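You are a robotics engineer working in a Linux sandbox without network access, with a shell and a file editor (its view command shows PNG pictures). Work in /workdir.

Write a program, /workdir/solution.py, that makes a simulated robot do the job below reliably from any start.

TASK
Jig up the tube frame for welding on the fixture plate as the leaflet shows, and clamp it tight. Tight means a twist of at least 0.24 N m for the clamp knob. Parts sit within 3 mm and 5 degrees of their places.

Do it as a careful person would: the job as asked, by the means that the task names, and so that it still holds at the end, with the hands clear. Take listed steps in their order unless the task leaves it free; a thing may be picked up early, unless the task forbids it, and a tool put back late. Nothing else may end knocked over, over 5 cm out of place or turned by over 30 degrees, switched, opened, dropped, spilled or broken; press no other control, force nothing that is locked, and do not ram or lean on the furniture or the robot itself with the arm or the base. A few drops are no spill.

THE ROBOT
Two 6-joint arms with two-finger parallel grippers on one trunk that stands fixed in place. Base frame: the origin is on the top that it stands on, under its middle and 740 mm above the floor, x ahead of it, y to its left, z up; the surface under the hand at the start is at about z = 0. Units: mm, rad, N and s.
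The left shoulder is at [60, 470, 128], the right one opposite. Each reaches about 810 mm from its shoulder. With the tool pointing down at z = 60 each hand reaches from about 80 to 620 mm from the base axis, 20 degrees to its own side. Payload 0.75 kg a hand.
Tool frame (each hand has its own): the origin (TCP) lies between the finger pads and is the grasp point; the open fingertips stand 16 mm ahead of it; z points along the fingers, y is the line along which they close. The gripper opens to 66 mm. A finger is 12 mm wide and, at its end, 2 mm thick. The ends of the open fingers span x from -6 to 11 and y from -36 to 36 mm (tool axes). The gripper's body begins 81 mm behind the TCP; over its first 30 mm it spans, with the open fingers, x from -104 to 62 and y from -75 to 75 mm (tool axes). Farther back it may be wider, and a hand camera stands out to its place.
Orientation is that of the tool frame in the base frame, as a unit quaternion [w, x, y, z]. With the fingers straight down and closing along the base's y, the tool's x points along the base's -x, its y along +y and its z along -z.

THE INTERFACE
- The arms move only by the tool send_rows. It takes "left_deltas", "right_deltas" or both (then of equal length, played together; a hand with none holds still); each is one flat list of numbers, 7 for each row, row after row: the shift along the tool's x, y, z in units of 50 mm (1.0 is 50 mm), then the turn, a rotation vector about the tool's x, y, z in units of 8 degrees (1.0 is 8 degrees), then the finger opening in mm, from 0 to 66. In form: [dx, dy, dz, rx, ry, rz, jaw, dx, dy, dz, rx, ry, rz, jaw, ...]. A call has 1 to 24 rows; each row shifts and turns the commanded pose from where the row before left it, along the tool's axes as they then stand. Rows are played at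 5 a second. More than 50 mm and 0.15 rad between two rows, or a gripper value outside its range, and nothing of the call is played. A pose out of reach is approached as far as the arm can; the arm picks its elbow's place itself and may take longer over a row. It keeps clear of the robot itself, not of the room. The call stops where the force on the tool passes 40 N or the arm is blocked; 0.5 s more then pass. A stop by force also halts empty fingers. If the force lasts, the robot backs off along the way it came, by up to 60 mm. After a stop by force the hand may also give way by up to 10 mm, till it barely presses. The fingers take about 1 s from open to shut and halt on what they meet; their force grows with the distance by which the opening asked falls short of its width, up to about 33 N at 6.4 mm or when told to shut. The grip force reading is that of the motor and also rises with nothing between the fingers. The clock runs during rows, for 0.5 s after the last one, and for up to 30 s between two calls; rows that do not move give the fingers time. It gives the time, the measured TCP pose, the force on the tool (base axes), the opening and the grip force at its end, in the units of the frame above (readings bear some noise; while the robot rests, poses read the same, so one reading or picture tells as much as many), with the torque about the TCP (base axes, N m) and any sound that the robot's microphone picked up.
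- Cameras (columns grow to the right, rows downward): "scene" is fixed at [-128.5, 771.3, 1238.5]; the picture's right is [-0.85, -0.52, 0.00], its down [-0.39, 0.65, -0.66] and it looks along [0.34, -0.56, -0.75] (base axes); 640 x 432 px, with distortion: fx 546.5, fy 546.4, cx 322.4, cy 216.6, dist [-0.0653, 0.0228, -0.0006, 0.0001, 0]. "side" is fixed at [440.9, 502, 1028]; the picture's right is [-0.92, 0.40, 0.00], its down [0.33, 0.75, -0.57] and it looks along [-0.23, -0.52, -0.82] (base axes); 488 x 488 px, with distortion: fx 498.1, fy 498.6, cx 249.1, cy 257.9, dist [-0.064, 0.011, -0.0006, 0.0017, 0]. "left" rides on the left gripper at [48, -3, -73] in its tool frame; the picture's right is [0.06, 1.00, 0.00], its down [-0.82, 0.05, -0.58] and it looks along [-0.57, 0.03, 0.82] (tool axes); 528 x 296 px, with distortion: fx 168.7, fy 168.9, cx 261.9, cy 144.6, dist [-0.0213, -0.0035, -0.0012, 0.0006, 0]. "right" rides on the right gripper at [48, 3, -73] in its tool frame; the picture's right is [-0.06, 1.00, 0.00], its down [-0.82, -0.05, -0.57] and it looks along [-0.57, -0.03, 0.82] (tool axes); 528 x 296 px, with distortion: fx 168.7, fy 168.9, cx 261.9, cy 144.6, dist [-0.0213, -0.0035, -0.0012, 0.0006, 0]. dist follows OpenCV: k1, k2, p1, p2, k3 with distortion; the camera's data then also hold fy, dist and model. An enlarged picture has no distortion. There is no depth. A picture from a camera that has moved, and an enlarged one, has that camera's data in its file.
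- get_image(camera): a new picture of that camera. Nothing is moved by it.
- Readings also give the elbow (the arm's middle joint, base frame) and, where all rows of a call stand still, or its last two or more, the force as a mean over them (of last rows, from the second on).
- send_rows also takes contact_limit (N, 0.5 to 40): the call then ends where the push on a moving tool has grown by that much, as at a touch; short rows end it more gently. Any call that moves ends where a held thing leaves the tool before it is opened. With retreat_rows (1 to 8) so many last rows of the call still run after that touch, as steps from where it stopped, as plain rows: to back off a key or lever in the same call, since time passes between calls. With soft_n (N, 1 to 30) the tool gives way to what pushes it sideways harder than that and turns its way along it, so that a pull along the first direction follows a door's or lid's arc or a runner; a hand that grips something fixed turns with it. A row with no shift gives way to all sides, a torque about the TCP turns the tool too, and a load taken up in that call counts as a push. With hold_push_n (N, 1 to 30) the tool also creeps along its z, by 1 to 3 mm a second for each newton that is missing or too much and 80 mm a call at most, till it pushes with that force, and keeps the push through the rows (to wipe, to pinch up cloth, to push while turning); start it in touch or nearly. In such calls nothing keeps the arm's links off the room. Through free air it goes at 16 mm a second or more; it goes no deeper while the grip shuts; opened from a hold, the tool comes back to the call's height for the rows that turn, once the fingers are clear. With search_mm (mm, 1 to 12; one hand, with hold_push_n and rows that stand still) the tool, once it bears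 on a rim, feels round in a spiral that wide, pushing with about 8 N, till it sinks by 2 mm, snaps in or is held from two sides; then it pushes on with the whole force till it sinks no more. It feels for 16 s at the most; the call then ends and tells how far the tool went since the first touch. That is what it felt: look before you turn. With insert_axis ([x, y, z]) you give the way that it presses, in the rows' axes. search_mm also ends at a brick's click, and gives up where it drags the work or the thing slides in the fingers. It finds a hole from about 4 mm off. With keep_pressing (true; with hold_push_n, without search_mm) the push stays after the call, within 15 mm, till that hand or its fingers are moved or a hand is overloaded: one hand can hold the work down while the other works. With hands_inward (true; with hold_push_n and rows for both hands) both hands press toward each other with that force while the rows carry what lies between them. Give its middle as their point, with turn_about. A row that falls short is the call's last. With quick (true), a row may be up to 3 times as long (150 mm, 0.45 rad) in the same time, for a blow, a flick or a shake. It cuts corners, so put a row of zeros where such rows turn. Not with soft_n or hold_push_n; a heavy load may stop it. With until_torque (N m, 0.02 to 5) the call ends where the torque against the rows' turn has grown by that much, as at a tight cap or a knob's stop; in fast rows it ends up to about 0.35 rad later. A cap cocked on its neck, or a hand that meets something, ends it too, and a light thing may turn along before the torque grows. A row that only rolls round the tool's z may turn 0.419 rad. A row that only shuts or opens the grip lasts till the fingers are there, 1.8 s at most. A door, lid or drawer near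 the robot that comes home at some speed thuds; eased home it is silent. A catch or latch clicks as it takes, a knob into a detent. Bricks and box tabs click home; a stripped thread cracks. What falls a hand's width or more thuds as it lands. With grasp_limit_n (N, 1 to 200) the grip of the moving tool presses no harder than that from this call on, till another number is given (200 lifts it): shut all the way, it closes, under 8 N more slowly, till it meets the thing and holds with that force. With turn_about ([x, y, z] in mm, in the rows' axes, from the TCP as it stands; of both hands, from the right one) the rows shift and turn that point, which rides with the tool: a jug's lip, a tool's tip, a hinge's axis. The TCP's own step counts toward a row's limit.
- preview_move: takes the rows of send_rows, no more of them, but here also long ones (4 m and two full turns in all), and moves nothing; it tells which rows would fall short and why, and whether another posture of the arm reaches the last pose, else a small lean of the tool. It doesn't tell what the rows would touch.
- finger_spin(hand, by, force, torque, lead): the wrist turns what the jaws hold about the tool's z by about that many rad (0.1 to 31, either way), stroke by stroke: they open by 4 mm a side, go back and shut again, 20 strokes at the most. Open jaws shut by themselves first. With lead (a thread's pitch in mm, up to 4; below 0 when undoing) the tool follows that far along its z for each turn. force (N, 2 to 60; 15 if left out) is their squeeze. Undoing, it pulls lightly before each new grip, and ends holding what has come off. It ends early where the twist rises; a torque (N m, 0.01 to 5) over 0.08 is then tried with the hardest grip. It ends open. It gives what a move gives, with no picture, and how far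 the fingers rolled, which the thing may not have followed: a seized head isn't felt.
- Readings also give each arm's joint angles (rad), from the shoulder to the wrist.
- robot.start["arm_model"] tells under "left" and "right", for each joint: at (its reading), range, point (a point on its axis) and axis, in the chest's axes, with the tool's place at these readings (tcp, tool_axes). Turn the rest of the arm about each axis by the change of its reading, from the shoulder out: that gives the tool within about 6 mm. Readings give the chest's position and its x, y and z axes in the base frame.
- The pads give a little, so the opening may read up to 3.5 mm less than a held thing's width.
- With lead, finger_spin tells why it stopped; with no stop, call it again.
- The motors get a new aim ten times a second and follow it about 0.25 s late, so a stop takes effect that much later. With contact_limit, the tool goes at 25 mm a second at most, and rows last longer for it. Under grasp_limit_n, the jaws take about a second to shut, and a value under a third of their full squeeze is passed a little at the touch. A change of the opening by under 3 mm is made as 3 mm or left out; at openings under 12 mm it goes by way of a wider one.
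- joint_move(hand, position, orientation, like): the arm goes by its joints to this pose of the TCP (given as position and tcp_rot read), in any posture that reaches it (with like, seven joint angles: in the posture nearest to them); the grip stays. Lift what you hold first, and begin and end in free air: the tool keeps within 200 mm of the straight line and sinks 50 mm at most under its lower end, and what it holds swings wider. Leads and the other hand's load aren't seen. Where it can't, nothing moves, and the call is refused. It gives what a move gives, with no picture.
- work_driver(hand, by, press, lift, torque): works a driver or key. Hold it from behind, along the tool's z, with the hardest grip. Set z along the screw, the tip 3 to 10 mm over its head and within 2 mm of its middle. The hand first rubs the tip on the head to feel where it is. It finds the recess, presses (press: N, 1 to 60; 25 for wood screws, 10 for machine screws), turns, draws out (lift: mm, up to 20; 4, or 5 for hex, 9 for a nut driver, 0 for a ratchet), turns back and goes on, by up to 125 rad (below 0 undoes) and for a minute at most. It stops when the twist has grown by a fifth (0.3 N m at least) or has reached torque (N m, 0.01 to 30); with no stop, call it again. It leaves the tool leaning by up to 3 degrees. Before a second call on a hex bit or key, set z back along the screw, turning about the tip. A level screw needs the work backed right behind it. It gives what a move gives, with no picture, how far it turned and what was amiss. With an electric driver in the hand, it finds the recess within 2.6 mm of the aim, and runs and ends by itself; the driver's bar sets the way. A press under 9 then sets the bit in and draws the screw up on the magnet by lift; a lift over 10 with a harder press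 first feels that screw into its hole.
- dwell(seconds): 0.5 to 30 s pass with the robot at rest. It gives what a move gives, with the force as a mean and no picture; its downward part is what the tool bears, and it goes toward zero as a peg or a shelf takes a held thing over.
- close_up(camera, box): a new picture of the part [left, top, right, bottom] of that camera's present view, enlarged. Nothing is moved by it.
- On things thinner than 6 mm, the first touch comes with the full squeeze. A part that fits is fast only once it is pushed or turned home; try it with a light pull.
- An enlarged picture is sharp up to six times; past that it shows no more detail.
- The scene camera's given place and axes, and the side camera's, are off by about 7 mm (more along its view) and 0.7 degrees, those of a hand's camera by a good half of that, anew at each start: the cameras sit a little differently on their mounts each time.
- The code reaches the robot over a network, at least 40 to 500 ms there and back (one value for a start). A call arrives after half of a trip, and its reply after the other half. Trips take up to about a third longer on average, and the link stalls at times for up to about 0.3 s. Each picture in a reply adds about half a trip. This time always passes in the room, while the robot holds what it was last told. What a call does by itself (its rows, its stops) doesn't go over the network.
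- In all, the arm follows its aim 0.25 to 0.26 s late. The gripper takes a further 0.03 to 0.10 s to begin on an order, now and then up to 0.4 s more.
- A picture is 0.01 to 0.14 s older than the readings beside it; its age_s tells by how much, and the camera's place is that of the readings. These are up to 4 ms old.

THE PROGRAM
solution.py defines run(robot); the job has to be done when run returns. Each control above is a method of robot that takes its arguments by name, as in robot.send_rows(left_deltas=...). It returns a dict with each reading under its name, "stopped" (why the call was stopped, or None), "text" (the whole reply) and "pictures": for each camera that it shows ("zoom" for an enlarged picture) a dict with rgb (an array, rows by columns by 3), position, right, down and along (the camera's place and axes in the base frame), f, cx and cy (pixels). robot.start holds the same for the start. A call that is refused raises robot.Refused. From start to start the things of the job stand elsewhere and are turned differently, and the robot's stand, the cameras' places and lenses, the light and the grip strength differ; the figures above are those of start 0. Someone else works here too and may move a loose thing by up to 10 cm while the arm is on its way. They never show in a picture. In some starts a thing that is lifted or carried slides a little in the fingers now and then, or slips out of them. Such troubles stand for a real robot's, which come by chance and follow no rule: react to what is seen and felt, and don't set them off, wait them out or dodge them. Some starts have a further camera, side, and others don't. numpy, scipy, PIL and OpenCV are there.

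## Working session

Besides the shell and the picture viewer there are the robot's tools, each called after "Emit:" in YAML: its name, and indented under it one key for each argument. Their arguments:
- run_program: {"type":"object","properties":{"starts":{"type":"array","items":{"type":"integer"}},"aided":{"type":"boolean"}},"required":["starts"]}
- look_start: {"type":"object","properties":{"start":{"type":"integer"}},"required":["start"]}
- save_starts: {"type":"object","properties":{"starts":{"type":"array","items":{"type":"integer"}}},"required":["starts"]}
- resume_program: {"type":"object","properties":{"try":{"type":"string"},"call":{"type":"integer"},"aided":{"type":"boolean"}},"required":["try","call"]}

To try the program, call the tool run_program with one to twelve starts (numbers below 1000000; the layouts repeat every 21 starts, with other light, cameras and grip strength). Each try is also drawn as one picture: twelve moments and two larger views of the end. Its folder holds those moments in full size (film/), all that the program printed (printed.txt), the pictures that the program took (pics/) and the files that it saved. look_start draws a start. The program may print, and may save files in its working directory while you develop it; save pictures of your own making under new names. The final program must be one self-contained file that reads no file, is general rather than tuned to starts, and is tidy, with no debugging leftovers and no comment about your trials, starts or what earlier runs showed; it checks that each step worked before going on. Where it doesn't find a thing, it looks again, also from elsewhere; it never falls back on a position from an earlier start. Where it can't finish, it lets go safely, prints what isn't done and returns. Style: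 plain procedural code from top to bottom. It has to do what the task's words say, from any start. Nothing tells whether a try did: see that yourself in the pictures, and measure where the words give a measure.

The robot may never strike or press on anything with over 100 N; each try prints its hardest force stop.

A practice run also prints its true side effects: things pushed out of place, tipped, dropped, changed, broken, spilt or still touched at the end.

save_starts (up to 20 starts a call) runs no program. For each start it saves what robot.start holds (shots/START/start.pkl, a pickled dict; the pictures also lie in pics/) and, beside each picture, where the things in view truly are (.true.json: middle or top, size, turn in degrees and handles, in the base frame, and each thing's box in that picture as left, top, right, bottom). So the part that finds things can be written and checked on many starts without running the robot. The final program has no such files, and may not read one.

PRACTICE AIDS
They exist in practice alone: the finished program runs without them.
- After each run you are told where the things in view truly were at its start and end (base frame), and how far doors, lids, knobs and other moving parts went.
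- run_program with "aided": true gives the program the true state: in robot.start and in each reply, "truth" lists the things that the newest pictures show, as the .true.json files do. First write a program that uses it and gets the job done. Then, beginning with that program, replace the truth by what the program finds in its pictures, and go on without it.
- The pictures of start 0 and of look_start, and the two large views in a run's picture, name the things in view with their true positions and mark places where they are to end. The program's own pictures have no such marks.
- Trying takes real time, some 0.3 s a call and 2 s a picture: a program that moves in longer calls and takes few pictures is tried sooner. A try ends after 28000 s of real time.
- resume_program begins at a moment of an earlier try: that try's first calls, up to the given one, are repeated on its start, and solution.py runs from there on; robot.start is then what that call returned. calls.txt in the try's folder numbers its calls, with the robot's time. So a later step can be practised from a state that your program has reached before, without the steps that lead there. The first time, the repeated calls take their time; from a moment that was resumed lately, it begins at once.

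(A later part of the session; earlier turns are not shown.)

View /workdir/v/a.png

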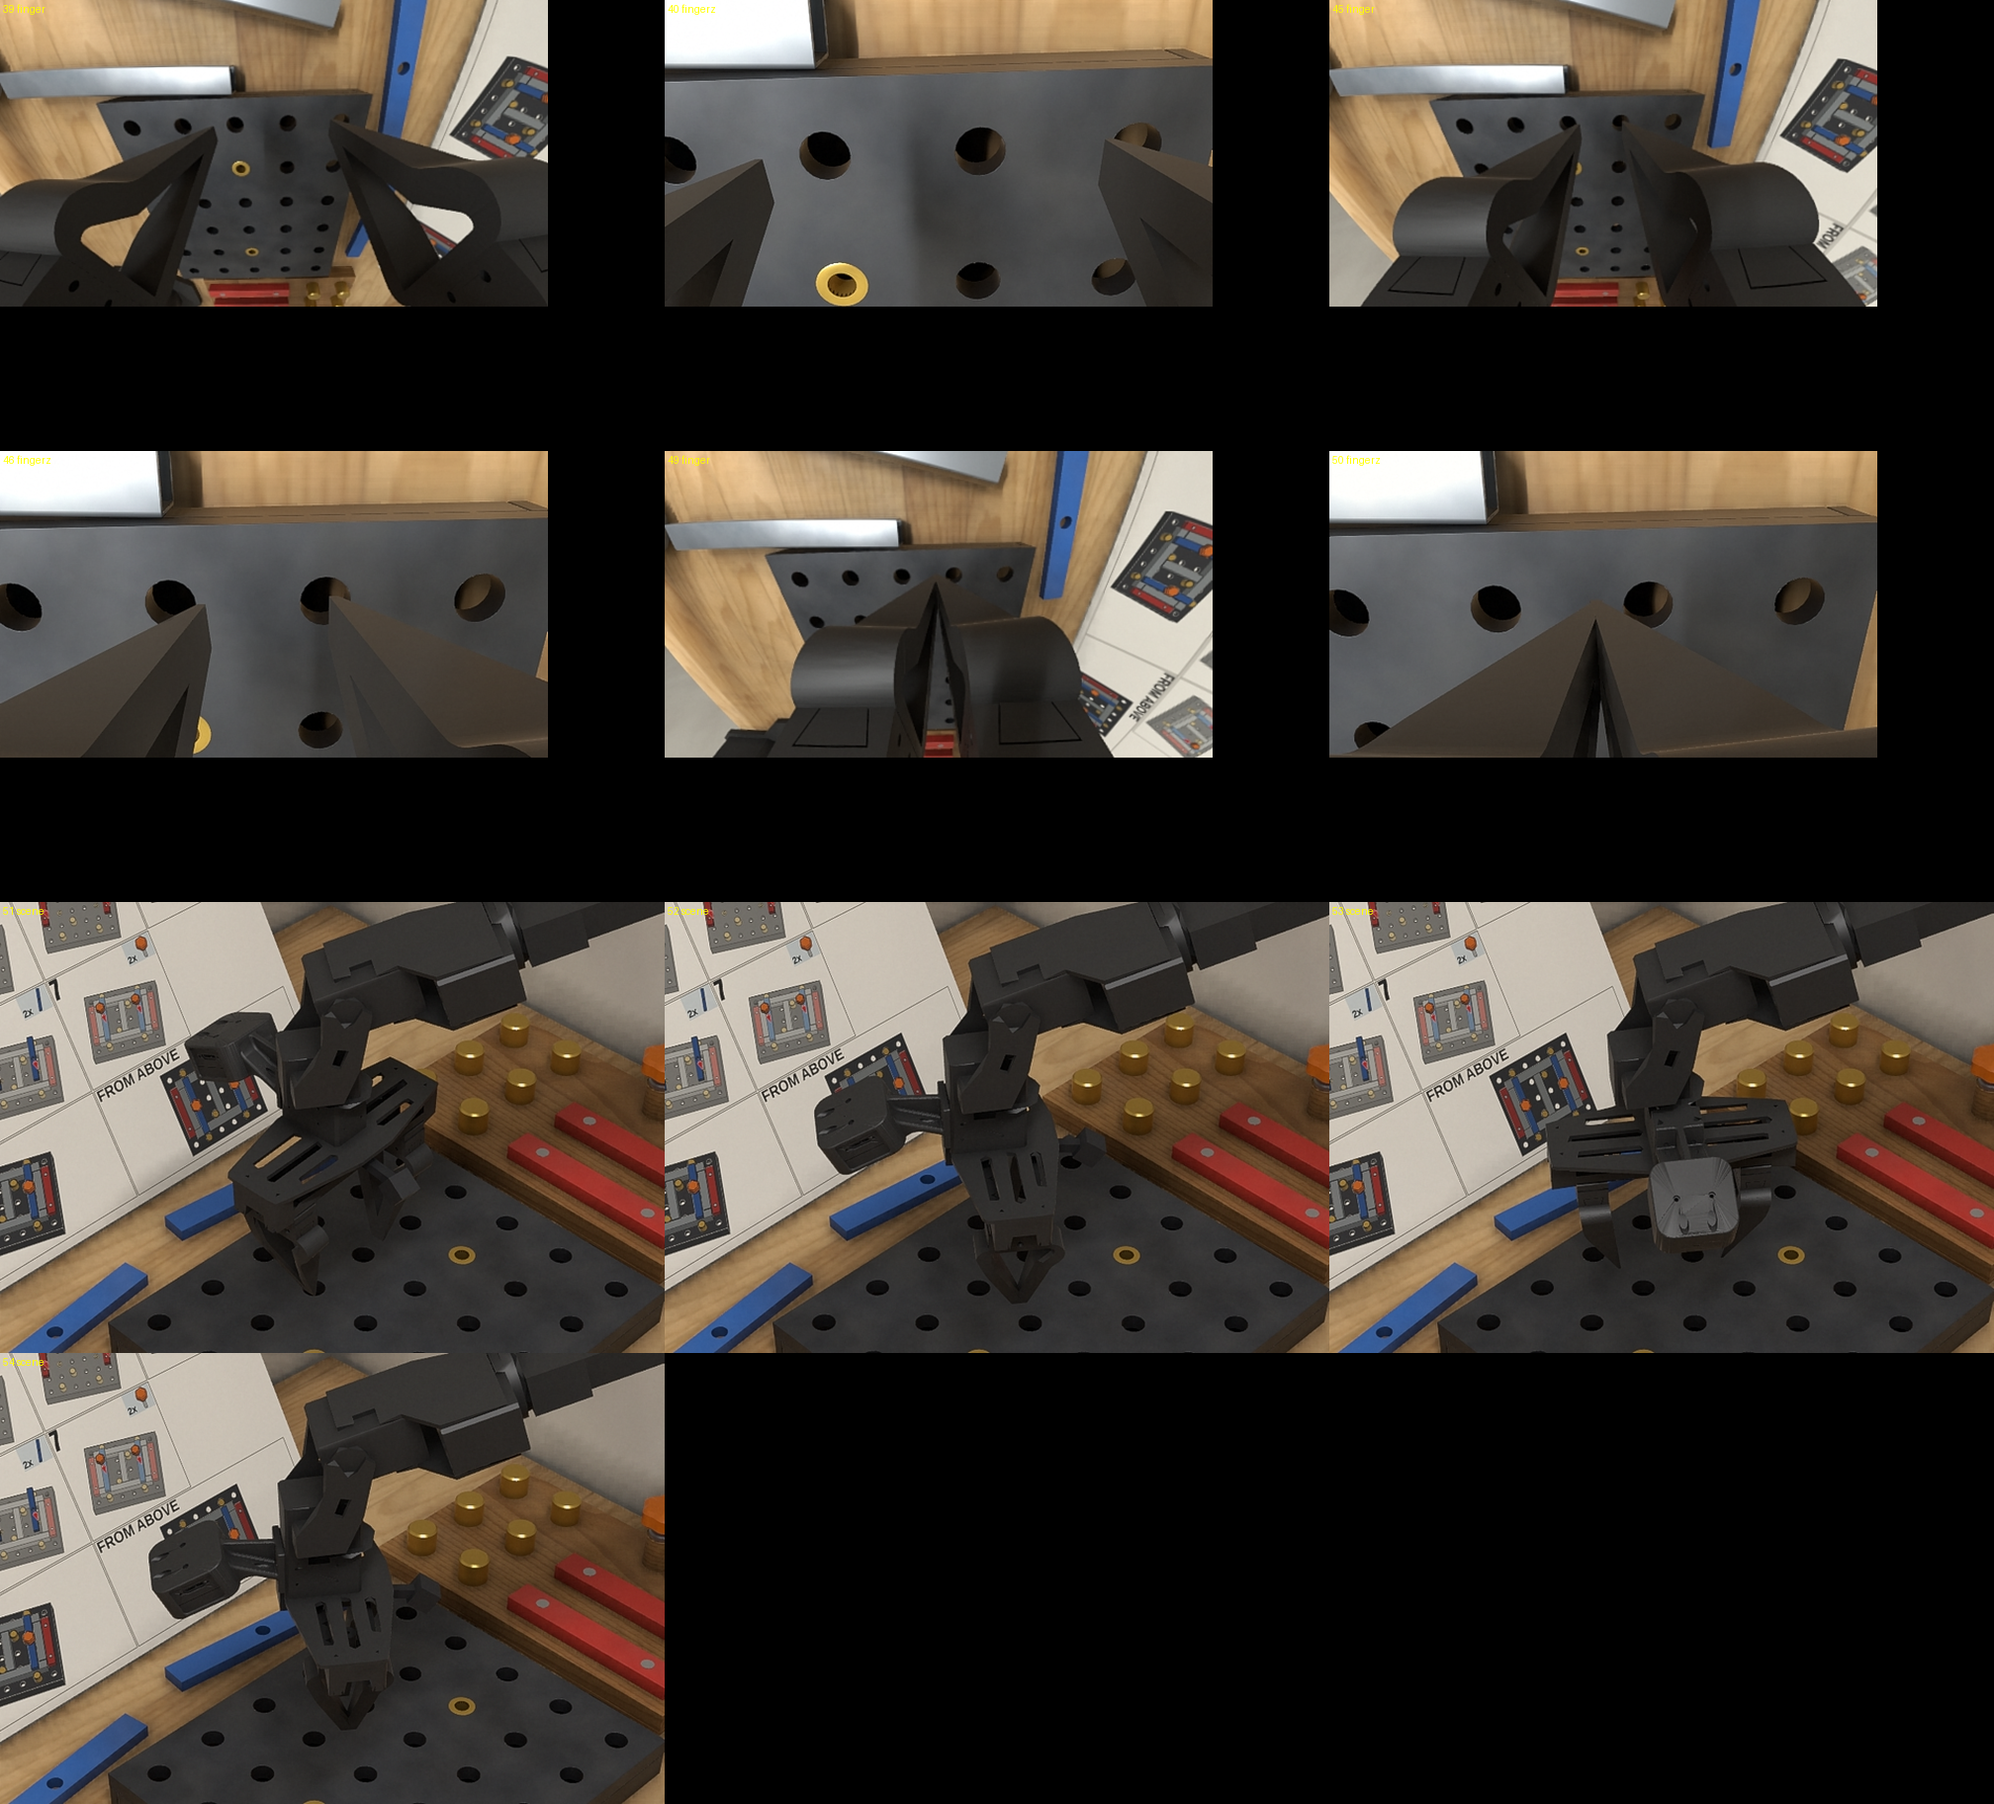

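```bash
cd /workdir && ls && cat src/a_base.py
```

```text
an1.py
an2.py
an3.py
an4.py
an5.py
build.sh
core.py
dev_common.py
exp2.py
lib0.py
off.py
pics
runs
shots
show.py
solution.py
src
start0
stitch.py
tile.py
v
vis0.py
import itertools
from types import SimpleNamespace

import cv2
import numpy as np
from scipy import ndimage
from scipy.optimize import least_squares
from scipy.spatial import ConvexHull


# ---------------------------------------------------------------- poses

DOWN = np.diag([-1.0, 1.0, -1.0, 1.0])


def pose(rotation, position):
    matrix = np.eye(4)
    matrix[:3, :3], matrix[:3, 3] = rotation, position
    return matrix


def shift(x=0.0, y=0.0, z=0.0):
    return pose(np.eye(3), (x, y, z))


def rotation_of(vector):
    return cv2.Rodrigues(np.asarray(vector, float))[0]


def vector_of(rotation):
    """The rotation vector of a rotation of less than half a turn."""
    skew = np.array([rotation[2, 1] - rotation[1, 2], rotation[0, 2] - rotation[2, 0],
                     rotation[1, 0] - rotation[0, 1]]) / 2
    sine = np.linalg.norm(skew)
    angle = np.arctan2(sine, (np.trace(rotation[:3, :3]) - 1) / 2)
    return skew if sine < 1e-9 else skew * angle / sine


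def turn(x=0.0, y=0.0, z=0.0):
    """A pose that only turns, by a rotation vector in degrees."""
    return pose(rotation_of(np.radians([x, y, z])), 0)


def nudge(six):
    return pose(rotation_of(six[3:]), six[:3])


def six_of(matrix):
    return np.r_[matrix[:3, 3], vector_of(matrix)]


def inverse(matrix):
    return pose(matrix[:3, :3].T, -matrix[:3, :3].T @ matrix[:3, 3])


def carry(matrix, points):
    return np.asarray(points, float) @ matrix[:3, :3].T + matrix[:3, 3]


def heading(matrix):
    return np.degrees(np.arctan2(matrix[1, 0], matrix[0, 0]))


def wrap(degrees, period=360):
    return (degrees + period / 2) % period - period / 2


def squared_up(rotation):
    left, _, right = np.linalg.svd(rotation)
    return left @ right


def hand_pose(position, yaw=0.0, pitch=0.0, roll=0.0):
    """The tool pointing down; a positive pitch leans its top away from the camera's side."""
    return shift(*position) @ turn(z=yaw) @ turn(y=pitch) @ turn(x=roll) @ DOWN


# ---------------------------------------------------------------- the arms

JOINTS = [0, 1, 3, 4, 5, 6]
OPEN = 66.0
LAG_MIDDLE = np.array([0.0, 8.0, 1.5, -6.0, 1.0, 4.0]) / 1000
LAG_WIDTH = np.array([4.0, 15.0, 5.5, 4.0, 3.5, 4.5]) / 1000

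# What is calibrated for each arm, with the spread expected of it.
OFFSETS, SAG, MOUNT, STAND = slice(0, 6), slice(6, 12), slice(12, 18), slice(18, 22)
CALIBRATION_SPREAD = np.r_[np.radians([0.001, 1, 1, 3, 3, 3]), np.radians([0.001, 0.5, 0.5, 0.5, 0.5, 0.001]),
                           3, 3, 3, np.radians([0.3, 0.3, 0.3]), 40, 40, 4, 0.1]


class Trouble(Exception):
    """A step that could not be done."""


def make_arm(robot, name):
    model = robot.start["arm_model"][name]
    chest = np.array(robot.start["chest position"]) * [0, 0, 1]
    axes = np.array(model["axis"])[JOINTS]
    arm = SimpleNamespace(
        robot=robot, name=name, rest=np.array(model["at"])[JOINTS],
        points=np.array(model["point"])[JOINTS] + chest,
        axes=axes / np.linalg.norm(axes, axis=1)[:, None],
        tool=pose(squared_up(np.array(model["tool_axes"]).T), np.array(model["tcp"]) + chest),
        calibration=np.zeros(22), sightings=[], jaw=OPEN, held=None, trim=np.eye(4), bias=np.zeros(6))
    take_reading(arm, robot.start)
    arm.aim = arm.read
    arm.mount = inverse(arm.read) @ camera_pose(robot.start["pictures"][name])
    return arm


def chain(arm, angles):
    """The tool's pose at these joint angles, and how each joint moves it."""
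    matrix, points, axes = np.eye(4), [], []
    for point, axis, angle in zip(arm.points, arm.axes, angles - arm.rest):
        points.append(carry(matrix, point))
        axes.append(matrix[:3, :3] @ axis)
        rotation = rotation_of(axis * angle)
        matrix = matrix @ pose(rotation, point - rotation @ point)
    matrix = matrix @ arm.tool
    return matrix, np.r_[np.cross(axes, matrix[:3, 3] - np.array(points)).T, np.array(axes).T]


def true_tool(arm, angles, calibration=None):
    """Where the tool truly is when the motors read these angles."""
    known = arm.calibration if calibration is None else calibration
    lever = -chain(arm, angles)[1][2] / 300
    x, y, z, yaw = known[STAND]
    return nudge([x, y, z, 0, 0, yaw]) @ chain(arm, angles + known[OFFSETS] + known[SAG] * lever)[0]


def miss(goal, actual):
    return np.r_[goal[:3, 3] - actual[:3, 3], vector_of(goal[:3, :3] @ actual[:3, :3].T)]


def angles_for(arm, goal, truly=True):
    """Joint angles that bring the tool to a pose, or None where it is out of reach."""
    side = 1 if arm.name == "right" else -1
    wrist = carry(goal, [0, 0, -200]) - arm.points[1]
    bearing = np.arctan2(wrist[1], wrist[0])
    angles = np.array([side * bearing, 0, 1.7, 0, 1.4, side * (bearing - np.radians(heading(goal @ DOWN)))])
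    for _ in range(40):
        matrix, jacobian = chain(arm, angles)
        error = miss(goal, arm.trim @ true_tool(arm, angles) if truly else matrix)
        if np.abs(error * [1, 1, 1, 200, 200, 200]).max() < 0.01:
            return angles if angles[2] > 0.3 and abs(angles[5]) < 3.0 else None
        step = np.linalg.lstsq(jacobian, error, rcond=None)[0]
        angles = angles + step / max(1, np.abs(step).max() / 0.3)
    return None


def take_reading(arm, reply):
    """Keep a reply's readings; the joint angles are sharpened with the finer reading of the tool."""
    w, *xyz = reply[arm.name + "_tcp_rot"]
    half = np.arctan2(np.linalg.norm(xyz), w)
    arm.read = pose(rotation_of(2 * half * np.array(xyz) / np.linalg.norm(xyz)), reply[arm.name + "_position"])
    angles = np.array(reply[arm.name + "_joint angles"])[JOINTS]
    matrix, jacobian = chain(arm, angles)
    weight = np.array([10, 10, 10, 1200, 1200, 1200])
    arm.angles = angles + np.linalg.lstsq(np.r_[jacobian * weight[:, None], np.eye(6) * 2000],
                                          np.r_[miss(arm.read, matrix) * weight, np.zeros(6)], rcond=None)[0]
    arm.gap = reply[arm.name + "_finger_gap"]
    arm.force = np.array(reply[arm.name + "_force"])


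def where(arm):
    return arm.trim @ true_tool(arm, arm.angles)


def between(first, second, share):
    """A pose on the straight way between two; the wrist never turns through its stop."""
    turned = (1 - share) * vector_of(first @ DOWN) + share * vector_of(second @ DOWN)
    return pose(rotation_of(turned), (1 - share) * first[:3, 3] + share * second[:3, 3]) @ DOWN


def play(arm, aims, jaw=None, **options):
    """Send commanded poses, one to a row. Gives the last reply."""
    arm.jaw = arm.jaw if jaw is None else float(jaw)
    for first in range(0, len(aims), 24):
        rows = []
        for aim in aims[first:first + 24]:
            step = six_of(inverse(arm.aim) @ aim)
            rows += [*(step[:3] / 50), *(np.degrees(step[3:]) / 8), arm.jaw]
            arm.aim = aim
        reply = arm.robot.send_rows(**{arm.name + "_deltas": [float(value) for value in rows]}, **options)
        take_reading(arm, reply)
        if reply["stopped"]:
            arm.aim = arm.read
            break
    return reply


def steps_to(first, second, pace):
    distance = np.linalg.norm(second[:3, 3] - first[:3, 3])
    angle = np.linalg.norm(vector_of(second @ DOWN) - vector_of(first @ DOWN))
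    count = int(max(1, np.ceil(distance / pace), np.ceil(angle / 0.14)))
    return [between(first, second, (k + 1) / count) for k in range(count)]


def move(arm, *goals, pace=40, jaw=None, rest=1):
    """Go through true poses along straight lines, leading each joint by what its friction holds back."""
    aims, angles = [arm.aim], arm.angles
    for goal in goals:
        wanted = angles_for(arm, goal)
        if wanted is None:
            raise Trouble("a pose is out of the %s arm's reach" % arm.name)
        lead = LAG_WIDTH * np.clip((wanted - angles) / 0.003, -1, 1)
        aims += steps_to(aims[-1], chain(arm, wanted + lead - LAG_MIDDLE + arm.bias)[0], pace)
        angles = wanted
    return play(arm, aims[1:] + aims[-1:] * rest, jaw)
```

```bash
cd /workdir && cat src/b_vision.py src/c_parts.py src/d_calib.py
```

```text
# ---------------------------------------------------------------- pictures

def camera_pose(picture):
    axes = np.array([picture["right"], picture["down"], picture["along"]]).T
    return pose(squared_up(axes), picture["position"])


def view_of(picture):
    """A picture in linear light, in which blur does not shift an edge, with its camera's data."""
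    return SimpleNamespace(
        image=(picture["rgb"].astype(np.float32) / 255) ** 2.2, pose=camera_pose(picture),
        focal=np.array([picture["f"], picture.get("fy", picture["f"])]),
        middle=np.array([picture["cx"], picture["cy"]]) - 0.5,
        lens=np.array(picture.get("dist", np.zeros(5)), float), fingers=[])


def look(arm, box=None):
    """A view from the hand's camera, or an enlarged part of it, with the camera's true pose."""
    if box is None:
        view = view_of(arm.robot.get_image(camera=arm.name)["pictures"][arm.name])
    else:
        view = view_of(arm.robot.close_up(camera=arm.name, box=[int(edge) for edge in box])["pictures"]["zoom"])
    view.angles, view.gap = arm.angles, arm.gap
    view.read = inverse(chain(arm, arm.angles)[0]) @ view.pose
    return locate_view(arm, view)


def locate_view(arm, view):
    view.mount = arm.mount @ nudge(arm.calibration[MOUNT])
    view.pose = arm.trim @ true_tool(arm, view.angles) @ view.read @ nudge(arm.calibration[MOUNT])
    view.fingers = [(inverse(view.mount) @ turn(z=side) @ shift(y=view.gap / 2), solid)
                    for side in (0, 180) for solid in FINGER]
    return view


def to_pixels(view, local):
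    depth = np.maximum(local[..., 2], 1.0)
    x, y = local[..., 0] / depth, local[..., 1] / depth
    k1, k2, p1, p2, k3 = view.lens
    square = np.minimum(x * x + y * y, 4.5)
    gain = 1 + square * (k1 + square * (k2 + square * k3))
    bent = np.stack([x * gain + 2 * p1 * x * y + p2 * (square + 2 * x * x),
                     y * gain + p1 * (square + 2 * y * y) + 2 * p2 * x * y], -1)
    return bent * view.focal + view.middle


def project(view, points):
    return to_pixels(view, carry(inverse(view.pose), points))


def in_frame(view, pixels, margin):
    height, width = view.image.shape[:2]
    return ((pixels >= margin) & (pixels <= np.array([width, height]) - 1 - margin)).all(-1)


def sample(image, pixels):
    pixels = pixels.astype(np.float32)
    return cv2.remap(image, pixels[..., 0], pixels[..., 1], cv2.INTER_LINEAR, borderMode=cv2.BORDER_REPLICATE)


# ---------------------------------------------------------------- shapes

def solid_of(corners):
    """A convex solid, as the planes that bound it."""
    return np.unique(ConvexHull(corners).equations.round(6), axis=0)


def block(half_x, half_y, low, high):
    return solid_of(list(itertools.product((-half_x, half_x), (-half_y, half_y), (low, high))))


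def circle(radius, z, x=0.0, y=0.0, count=32):
    """Points along an edge: each row holds a point and the edge's direction there."""
    angle = (np.arange(count) + 0.5) * 2 * np.pi / count
    cos, sin = np.cos(angle), np.sin(angle)
    return np.c_[x + radius * cos, y + radius * sin, np.full(count, z), -sin, cos, np.zeros(count)]


def drum(radius, low, high, x=0.0):
    return solid_of(np.r_[circle(radius, low, x, count=16), circle(radius, high, x, count=16)][:, :3])


def segment(start, end, spacing=2.5):
    start, end = np.array(start, float), np.array(end, float)
    length = np.linalg.norm(end - start)
    share = np.linspace(1.5, length - 1.5, max(2, int(length / spacing)))[:, None] / length
    return np.c_[start + share * (end - start), np.tile((end - start) / length, (len(share), 1))]


def rectangle(half_x, half_y, z):
    return np.concatenate([segment((-half_x, side * half_y, z), (half_x, side * half_y, z), 3.0) for side in (-1, 1)]
                          + [segment((side * half_x, -half_y, z), (side * half_x, half_y, z), 1.5) for side in (-1, 1)])


def flanks(eye, radius, low, high, x=0.0):
    """The two lines along which an upright cylinder is outlined, seen from the eye."""
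    distance = np.hypot(eye[0] - x, eye[1])
    if distance < 1.2 * radius:
        return np.zeros((0, 6))
    angles = np.arctan2(eye[1], eye[0] - x) + np.arccos(radius / distance) * np.array([-1, 1])
    feet = np.c_[x + radius * np.cos(angles), radius * np.sin(angles)]
    return np.concatenate([segment((*foot, low), (*foot, high), 1.5) for foot in feet])


def blocked(eye, points, solid, margin):
    """Which of the points the solid, grown by the margin, hides from the eye."""
    room = margin - solid[:, 3] - solid[:, :3] @ eye
    rate = (points - eye) @ solid[:, :3].T
    reach = room / np.where(np.abs(rate) < 1e-9, 1e-9, rate)
    enter = np.where(rate < -1e-9, reach, 0).max(1)
    return enter < np.where(rate >= -1e-9, reach, 1).min(1).clip(max=1)


def visible(view, points, others, margin=1.0):
    """Which points (base frame) are in the picture, with neither a finger nor one of the others in front."""
    local = carry(inverse(view.pose), points)
    seen = in_frame(view, to_pixels(view, local), 3) & (local[:, 2] > 20)
    screens = [(view.pose @ place, solid, 1.5) for place, solid in view.fingers]
    screens += [(other.pose, solid, margin) for other in others for solid in SHAPES[other.kind].solids]
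    for place, solid, grown in screens:
        back = inverse(place)
        seen[seen] = ~blocked(carry(back, view.pose[:3, 3]), carry(back, points[seen]), solid, grown)
    return seen


def edges_in_view(view, kind, place, others):
    """The edge points of a thing, in its own frame, that this view can see."""
    shape = SHAPES[kind]
    eye = carry(inverse(place), view.pose[:3, 3])
    edges = np.concatenate([shape.edges] + [flanks(eye, *cylinder) for cylinder in shape.cylinders])
    for solid in shape.solids:
        edges = edges[~blocked(eye, edges[:, :3], solid, -0.15)]
    return edges[visible(view, carry(place, edges[:, :3]), others)]


# ---------------------------------------------------------------- fitting shapes to pictures

def contrast_across(view, local, ahead, reach):
    """Pixels of edge points, their normals, steps along these and the picture's slope and level there."""
    pixels = to_pixels(view, local)
    along = to_pixels(view, ahead) - pixels
    normals = along[:, ::-1] * [1, -1] / (np.linalg.norm(along, axis=1)[:, None] + 1e-9)
    steps = np.arange(-reach - 2.5, reach + 2.6, 0.5)
    profile = sample(view.image, pixels[:, None] + steps[None, :, None] * normals[:, None])
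    slope = np.linalg.norm(ndimage.gaussian_filter1d(profile, 1.7, axis=1, order=1), axis=2) * 2
    level = np.linalg.norm(ndimage.gaussian_filter1d(profile, 3.0, axis=1), axis=2) + 0.015
    return pixels, normals, steps, slope, level


def nearest_edges(view, local, ahead, reach):
    """For each point the best edge across it within reach (pixels): place, normal and clearness."""
    pixels, normals, steps, slope, level = contrast_across(view, local, ahead, reach)
    inner = slope[:, 1:-1]
    peak = (inner >= slope[:, :-2]) & (inner > slope[:, 2:]) & (np.abs(steps[1:-1]) <= reach)
    clear = np.where(peak, np.clip((inner / level[:, 1:-1] - 0.025) / 0.12, 0, 1), 0)
    best = (clear * np.exp(-(steps[1:-1] / reach) ** 2)).argmax(1)
    rows = np.arange(len(best))
    before, at, after = slope[rows, best], slope[rows, best + 1], slope[rows, best + 2]
    offset = steps[best + 1] + 0.25 * np.clip((before - after) / np.minimum(before - 2 * at + after, -1e-9), -1, 1)
    return pixels + normals * offset[:, None], normals, clear[rows, best]


def fit_pose(views, kind, start, spread, others=(), reaches=(2.5, 1.5, 1.0, 0.6, 0.4), expected=None):
    """Fit a thing's edges to the views. The spread (mm and degrees, in its own frame) says how far it may
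    lie from the expected pose; the reaches (mm) say how far its edges are sought, round by round."""
    expected = start if expected is None else expected
    stiffness = np.diag(1 / np.r_[spread[:3], np.radians(spread[3:])] ** 2)
    place, result = start, SimpleNamespace(pose=start, share=0.0, count=0, information=np.zeros((6, 6)), marks=[])
    for reach in reaches:
        marks = []
        for view in views:
            edges = edges_in_view(view, kind, place, others)
            if len(edges):
                local = inverse(view.pose) @ place
                points = carry(local, edges[:, :3])
                scale = view.focal[0] / np.median(points[:, 2])
                span = max(1.5, round(2 * reach * scale) / 2)
                marks.append((view, edges[:, :3], span,
                              *nearest_edges(view, points, carry(local, edges[:, :3] + 0.1 * edges[:, 3:]), span)))
        if not marks:
            return result
        spans = np.concatenate([np.full(len(mark[1]), mark[2]) for mark in marks])
        clear = np.concatenate([mark[5] for mark in marks])
        for _ in range(3):
            errors = edge_errors(marks, place)
            slopes = np.array([(errors - edge_errors(marks, place @ nudge(step))) / step.sum()
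                               for step in np.diag([0.01] * 3 + [1e-4] * 3)]).T
            weights = clear / (1 + (3 * errors / spans) ** 2) ** 2 / (0.6 * spans) ** 2
            information = (slopes.T * weights) @ slopes
            pull = (slopes.T * weights) @ errors - stiffness @ six_of(inverse(expected) @ place)
            place = place @ nudge(np.linalg.solve(information + stiffness, pull))
        good = (clear > 0.15) & (np.abs(errors) < 0.6 * spans)
        result = SimpleNamespace(pose=place, share=good.mean(), count=good.sum(), information=information, marks=marks)
    return result


def edge_errors(marks, place):
    return np.concatenate([((found - project(view, carry(place, points))) * normals).sum(1)
                           for view, points, _, found, normals, _ in marks])


def from_above(view, corner, size, z, grain=1.0):
    """The view laid onto a level plane (rows along x, columns along y), and where it shows that plane."""
    grid = np.stack(np.meshgrid(*[corner[k] + grain * np.arange(int(size[k] / grain)) for k in (0, 1)], [z],
                                indexing="ij"), -1)[:, :, 0]
    coarse = grid[::4, ::4]
    seen = visible(view, coarse.reshape(-1, 3), []).reshape(coarse.shape[:2])
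    seen = ndimage.binary_erosion(seen, border_value=1).repeat(4, 0).repeat(4, 1)[:grid.shape[0], :grid.shape[1]]
    return sample(view.image, project(view, grid)), seen


# ---------------------------------------------------------------- the things of the job

PLATE_TOP, RACK_TOP = 34.0, 20.0
HOLES = np.array([(x, y, 0.0) for x in range(-100, 101, 50) for y in range(-125, 126, 50)])
BUSHES = (HOLES[:, 0] == 0) & (np.abs(HOLES[:, 1]) == 75)

FINGER = [solid_of([(x * wide, y, z) for x in (-1, 1) for wide, y, z in outline]) for outline in (
    [(7, 0, 17), (7, 3, 17), (22, 0, -50), (22, 36, -50)],
    [(27, 0, -38), (27, 36, -38), (27, 0, -85), (27, 42, -85)])]

SHAPES = {
    "plate": SimpleNamespace(
        edges=np.concatenate([circle(9.5 if bush else 8.17, 0, x, y, 20) for (x, y, _), bush in zip(HOLES, BUSHES)]),
        solids=[block(125, 150, -PLATE_TOP, -1.2)], cylinders=[]),
}


def thing(kind, place):
    return SimpleNamespace(kind=kind, pose=place)


# ---------------------------------------------------------------- finding the plate and calibrating the arms

BENCH_CORNER, BENCH_SIZE = np.array([40.0, -640.0]), np.array([560.0, 940.0])


def peaks(score, size, floor):
    found = np.argwhere((score == ndimage.maximum_filter(score, size)) & (score > floor))
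    return found[np.argsort(-score[tuple(found.T)])]


def spot_plate(view):
    """The plate's pose from its two brass bushes and the holes round them, or None."""
    top, seen = from_above(view, BENCH_CORNER, BENCH_SIZE, PLATE_TOP)
    top = np.log(top + 0.004)
    yellow, grey = (top[..., 0] + top[..., 1]) / 2 - top[..., 2], top.mean(2)
    rim = np.abs(np.hypot(*np.mgrid[-23:24, -23:24]) - 22) < 0.7
    bush = seen * np.minimum(*[ndimage.gaussian_filter(layer, 5) - cv2.dilate(ndimage.gaussian_filter(layer, 2),
                                                                              rim.astype(np.uint8))
                               for layer in (yellow, grey)])
    hole = seen * (ndimage.gaussian_filter(grey, 12) - ndimage.gaussian_filter(grey, 4))
    best, best_score = None, 0.1
    for first, second in itertools.permutations(peaks(bush, 21, 0.1)[:12], 2):
        across = (second - first) / 150
        if across[1] > 0 and 0.88 < np.linalg.norm(across) < 1.12:
            cells = (first + second) / 2 + HOLES[:, :2] @ [[across[1], -across[0]], across]
            score = np.minimum(ndimage.map_coordinates(hole, cells[~BUSHES].T, order=1), 0.3).mean()
            if score > best_score:
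                best, best_score = cells, score
    if best is None:
        return None
    holes, spots = [], []
    for place, cell, brass in zip(HOLES, best.round().astype(int), BUSHES):
        patch = (bush if brass else hole)[max(cell[0] - 8, 0):cell[0] + 9, max(cell[1] - 8, 0):cell[1] + 9]
        if patch.shape == (17, 17) and patch[1:-1, 1:-1].max() >= max(patch.max(), 0.1):
            holes.append(place)
            spots.append([*(BENCH_CORNER + cell - 8 + np.unravel_index(patch.argmax(), patch.shape)), PLATE_TOP])
    if len(holes) < 14:
        return None
    across = best[-1] - best[-6]
    guess = shift(*(BENCH_CORNER + best.mean(0)), PLATE_TOP) @ turn(z=np.degrees(np.arctan2(-across[0], across[1])))
    pixels = project(view, spots)
    fit = least_squares(lambda six: (project(view, carry(guess @ nudge(six), holes)) - pixels).ravel(),
                        np.zeros(6), loss="cauchy", x_scale=[1, 1, 1, 0.003, 0.003, 0.003])
    return guess @ nudge(fit.x)


def search_shift(views, kind, start, moves, others):
    """Of the given small moves of a thing, the pose whose edges lie best on those of the views."""
    scores = np.zeros(len(moves))
    for view in views:
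        edges = edges_in_view(view, kind, start, others)
        edges = edges[::1 + len(edges) // 200]
        soft = cv2.GaussianBlur(view.image, (0, 0), 1.3)
        level = np.linalg.norm(cv2.GaussianBlur(view.image, (0, 0), 2.5), axis=2, keepdims=True) + 0.015
        slope_y, slope_x = [slope / level for slope in np.gradient(soft, axis=(0, 1))]
        if len(edges):
            places = inverse(view.pose) @ start @ np.array(moves)
            pixels, ahead = [to_pixels(view, points @ places[:, :3, :3].transpose(0, 2, 1) + places[:, None, :3, 3])
                             for points in (edges[:, :3], edges[:, :3] + 0.1 * edges[:, 3:])]
            along = (ahead - pixels) / (np.linalg.norm(ahead - pixels, axis=2, keepdims=True) + 1e-9)
            across = sample(slope_x, pixels) * along[..., 1:] - sample(slope_y, pixels) * along[..., :1]
            scores += (np.tanh(np.linalg.norm(across, axis=2) / 0.12) * in_frame(view, pixels, 1)).sum(1)
    return start @ moves[scores.argmax()]


def sight_plate(arm, plate, view, start, others=(), doubt=0.0):
    """Fit the plate in a view and keep what that tells about the arm. Gives whether it was seen."""
    if doubt:
        steps = np.arange(-doubt, doubt + 0.1, 1.5)
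        start = search_shift([view], "plate", start, [shift(x, y) for x in steps for y in steps], others)
    reaches = (4, 3, 2, 1.5, 1, 0.7) if doubt else (1.5, 1, 0.7)
    fit = fit_pose([view], "plate", start, np.array([3, 3, 3, 1, 1, 1]) * (3 if doubt else 0.5), others, reaches)
    if fit.count < 40 or fit.share < 0.6:
        return False
    floor = np.diag(np.r_[np.full(3, 0.12), np.radians([0.03] * 3)] ** 2)
    doubts = np.linalg.inv(fit.information + np.eye(6) * 1e-4) + floor
    arm.sightings.append((view.angles, view.read, inverse(view.pose) @ fit.pose, np.linalg.cholesky(np.linalg.inv(doubts)).T))
    recalibrate(arm, plate)
    return True


def recalibrate(arm, plate):
    """Find the joint offsets, sag, camera mount and stand that explain all sightings of the plate."""
    def errors(known):
        rows = [weight @ six_of(inverse(true_tool(arm, angles, known) @ read @ nudge(known[MOUNT]) @ seen) @ plate.pose)
                for angles, read, seen, weight in arm.sightings]
        return np.concatenate(rows + [known / CALIBRATION_SPREAD])

    arm.calibration = least_squares(errors, arm.calibration, x_scale=CALIBRATION_SPREAD, max_nfev=6).x
```

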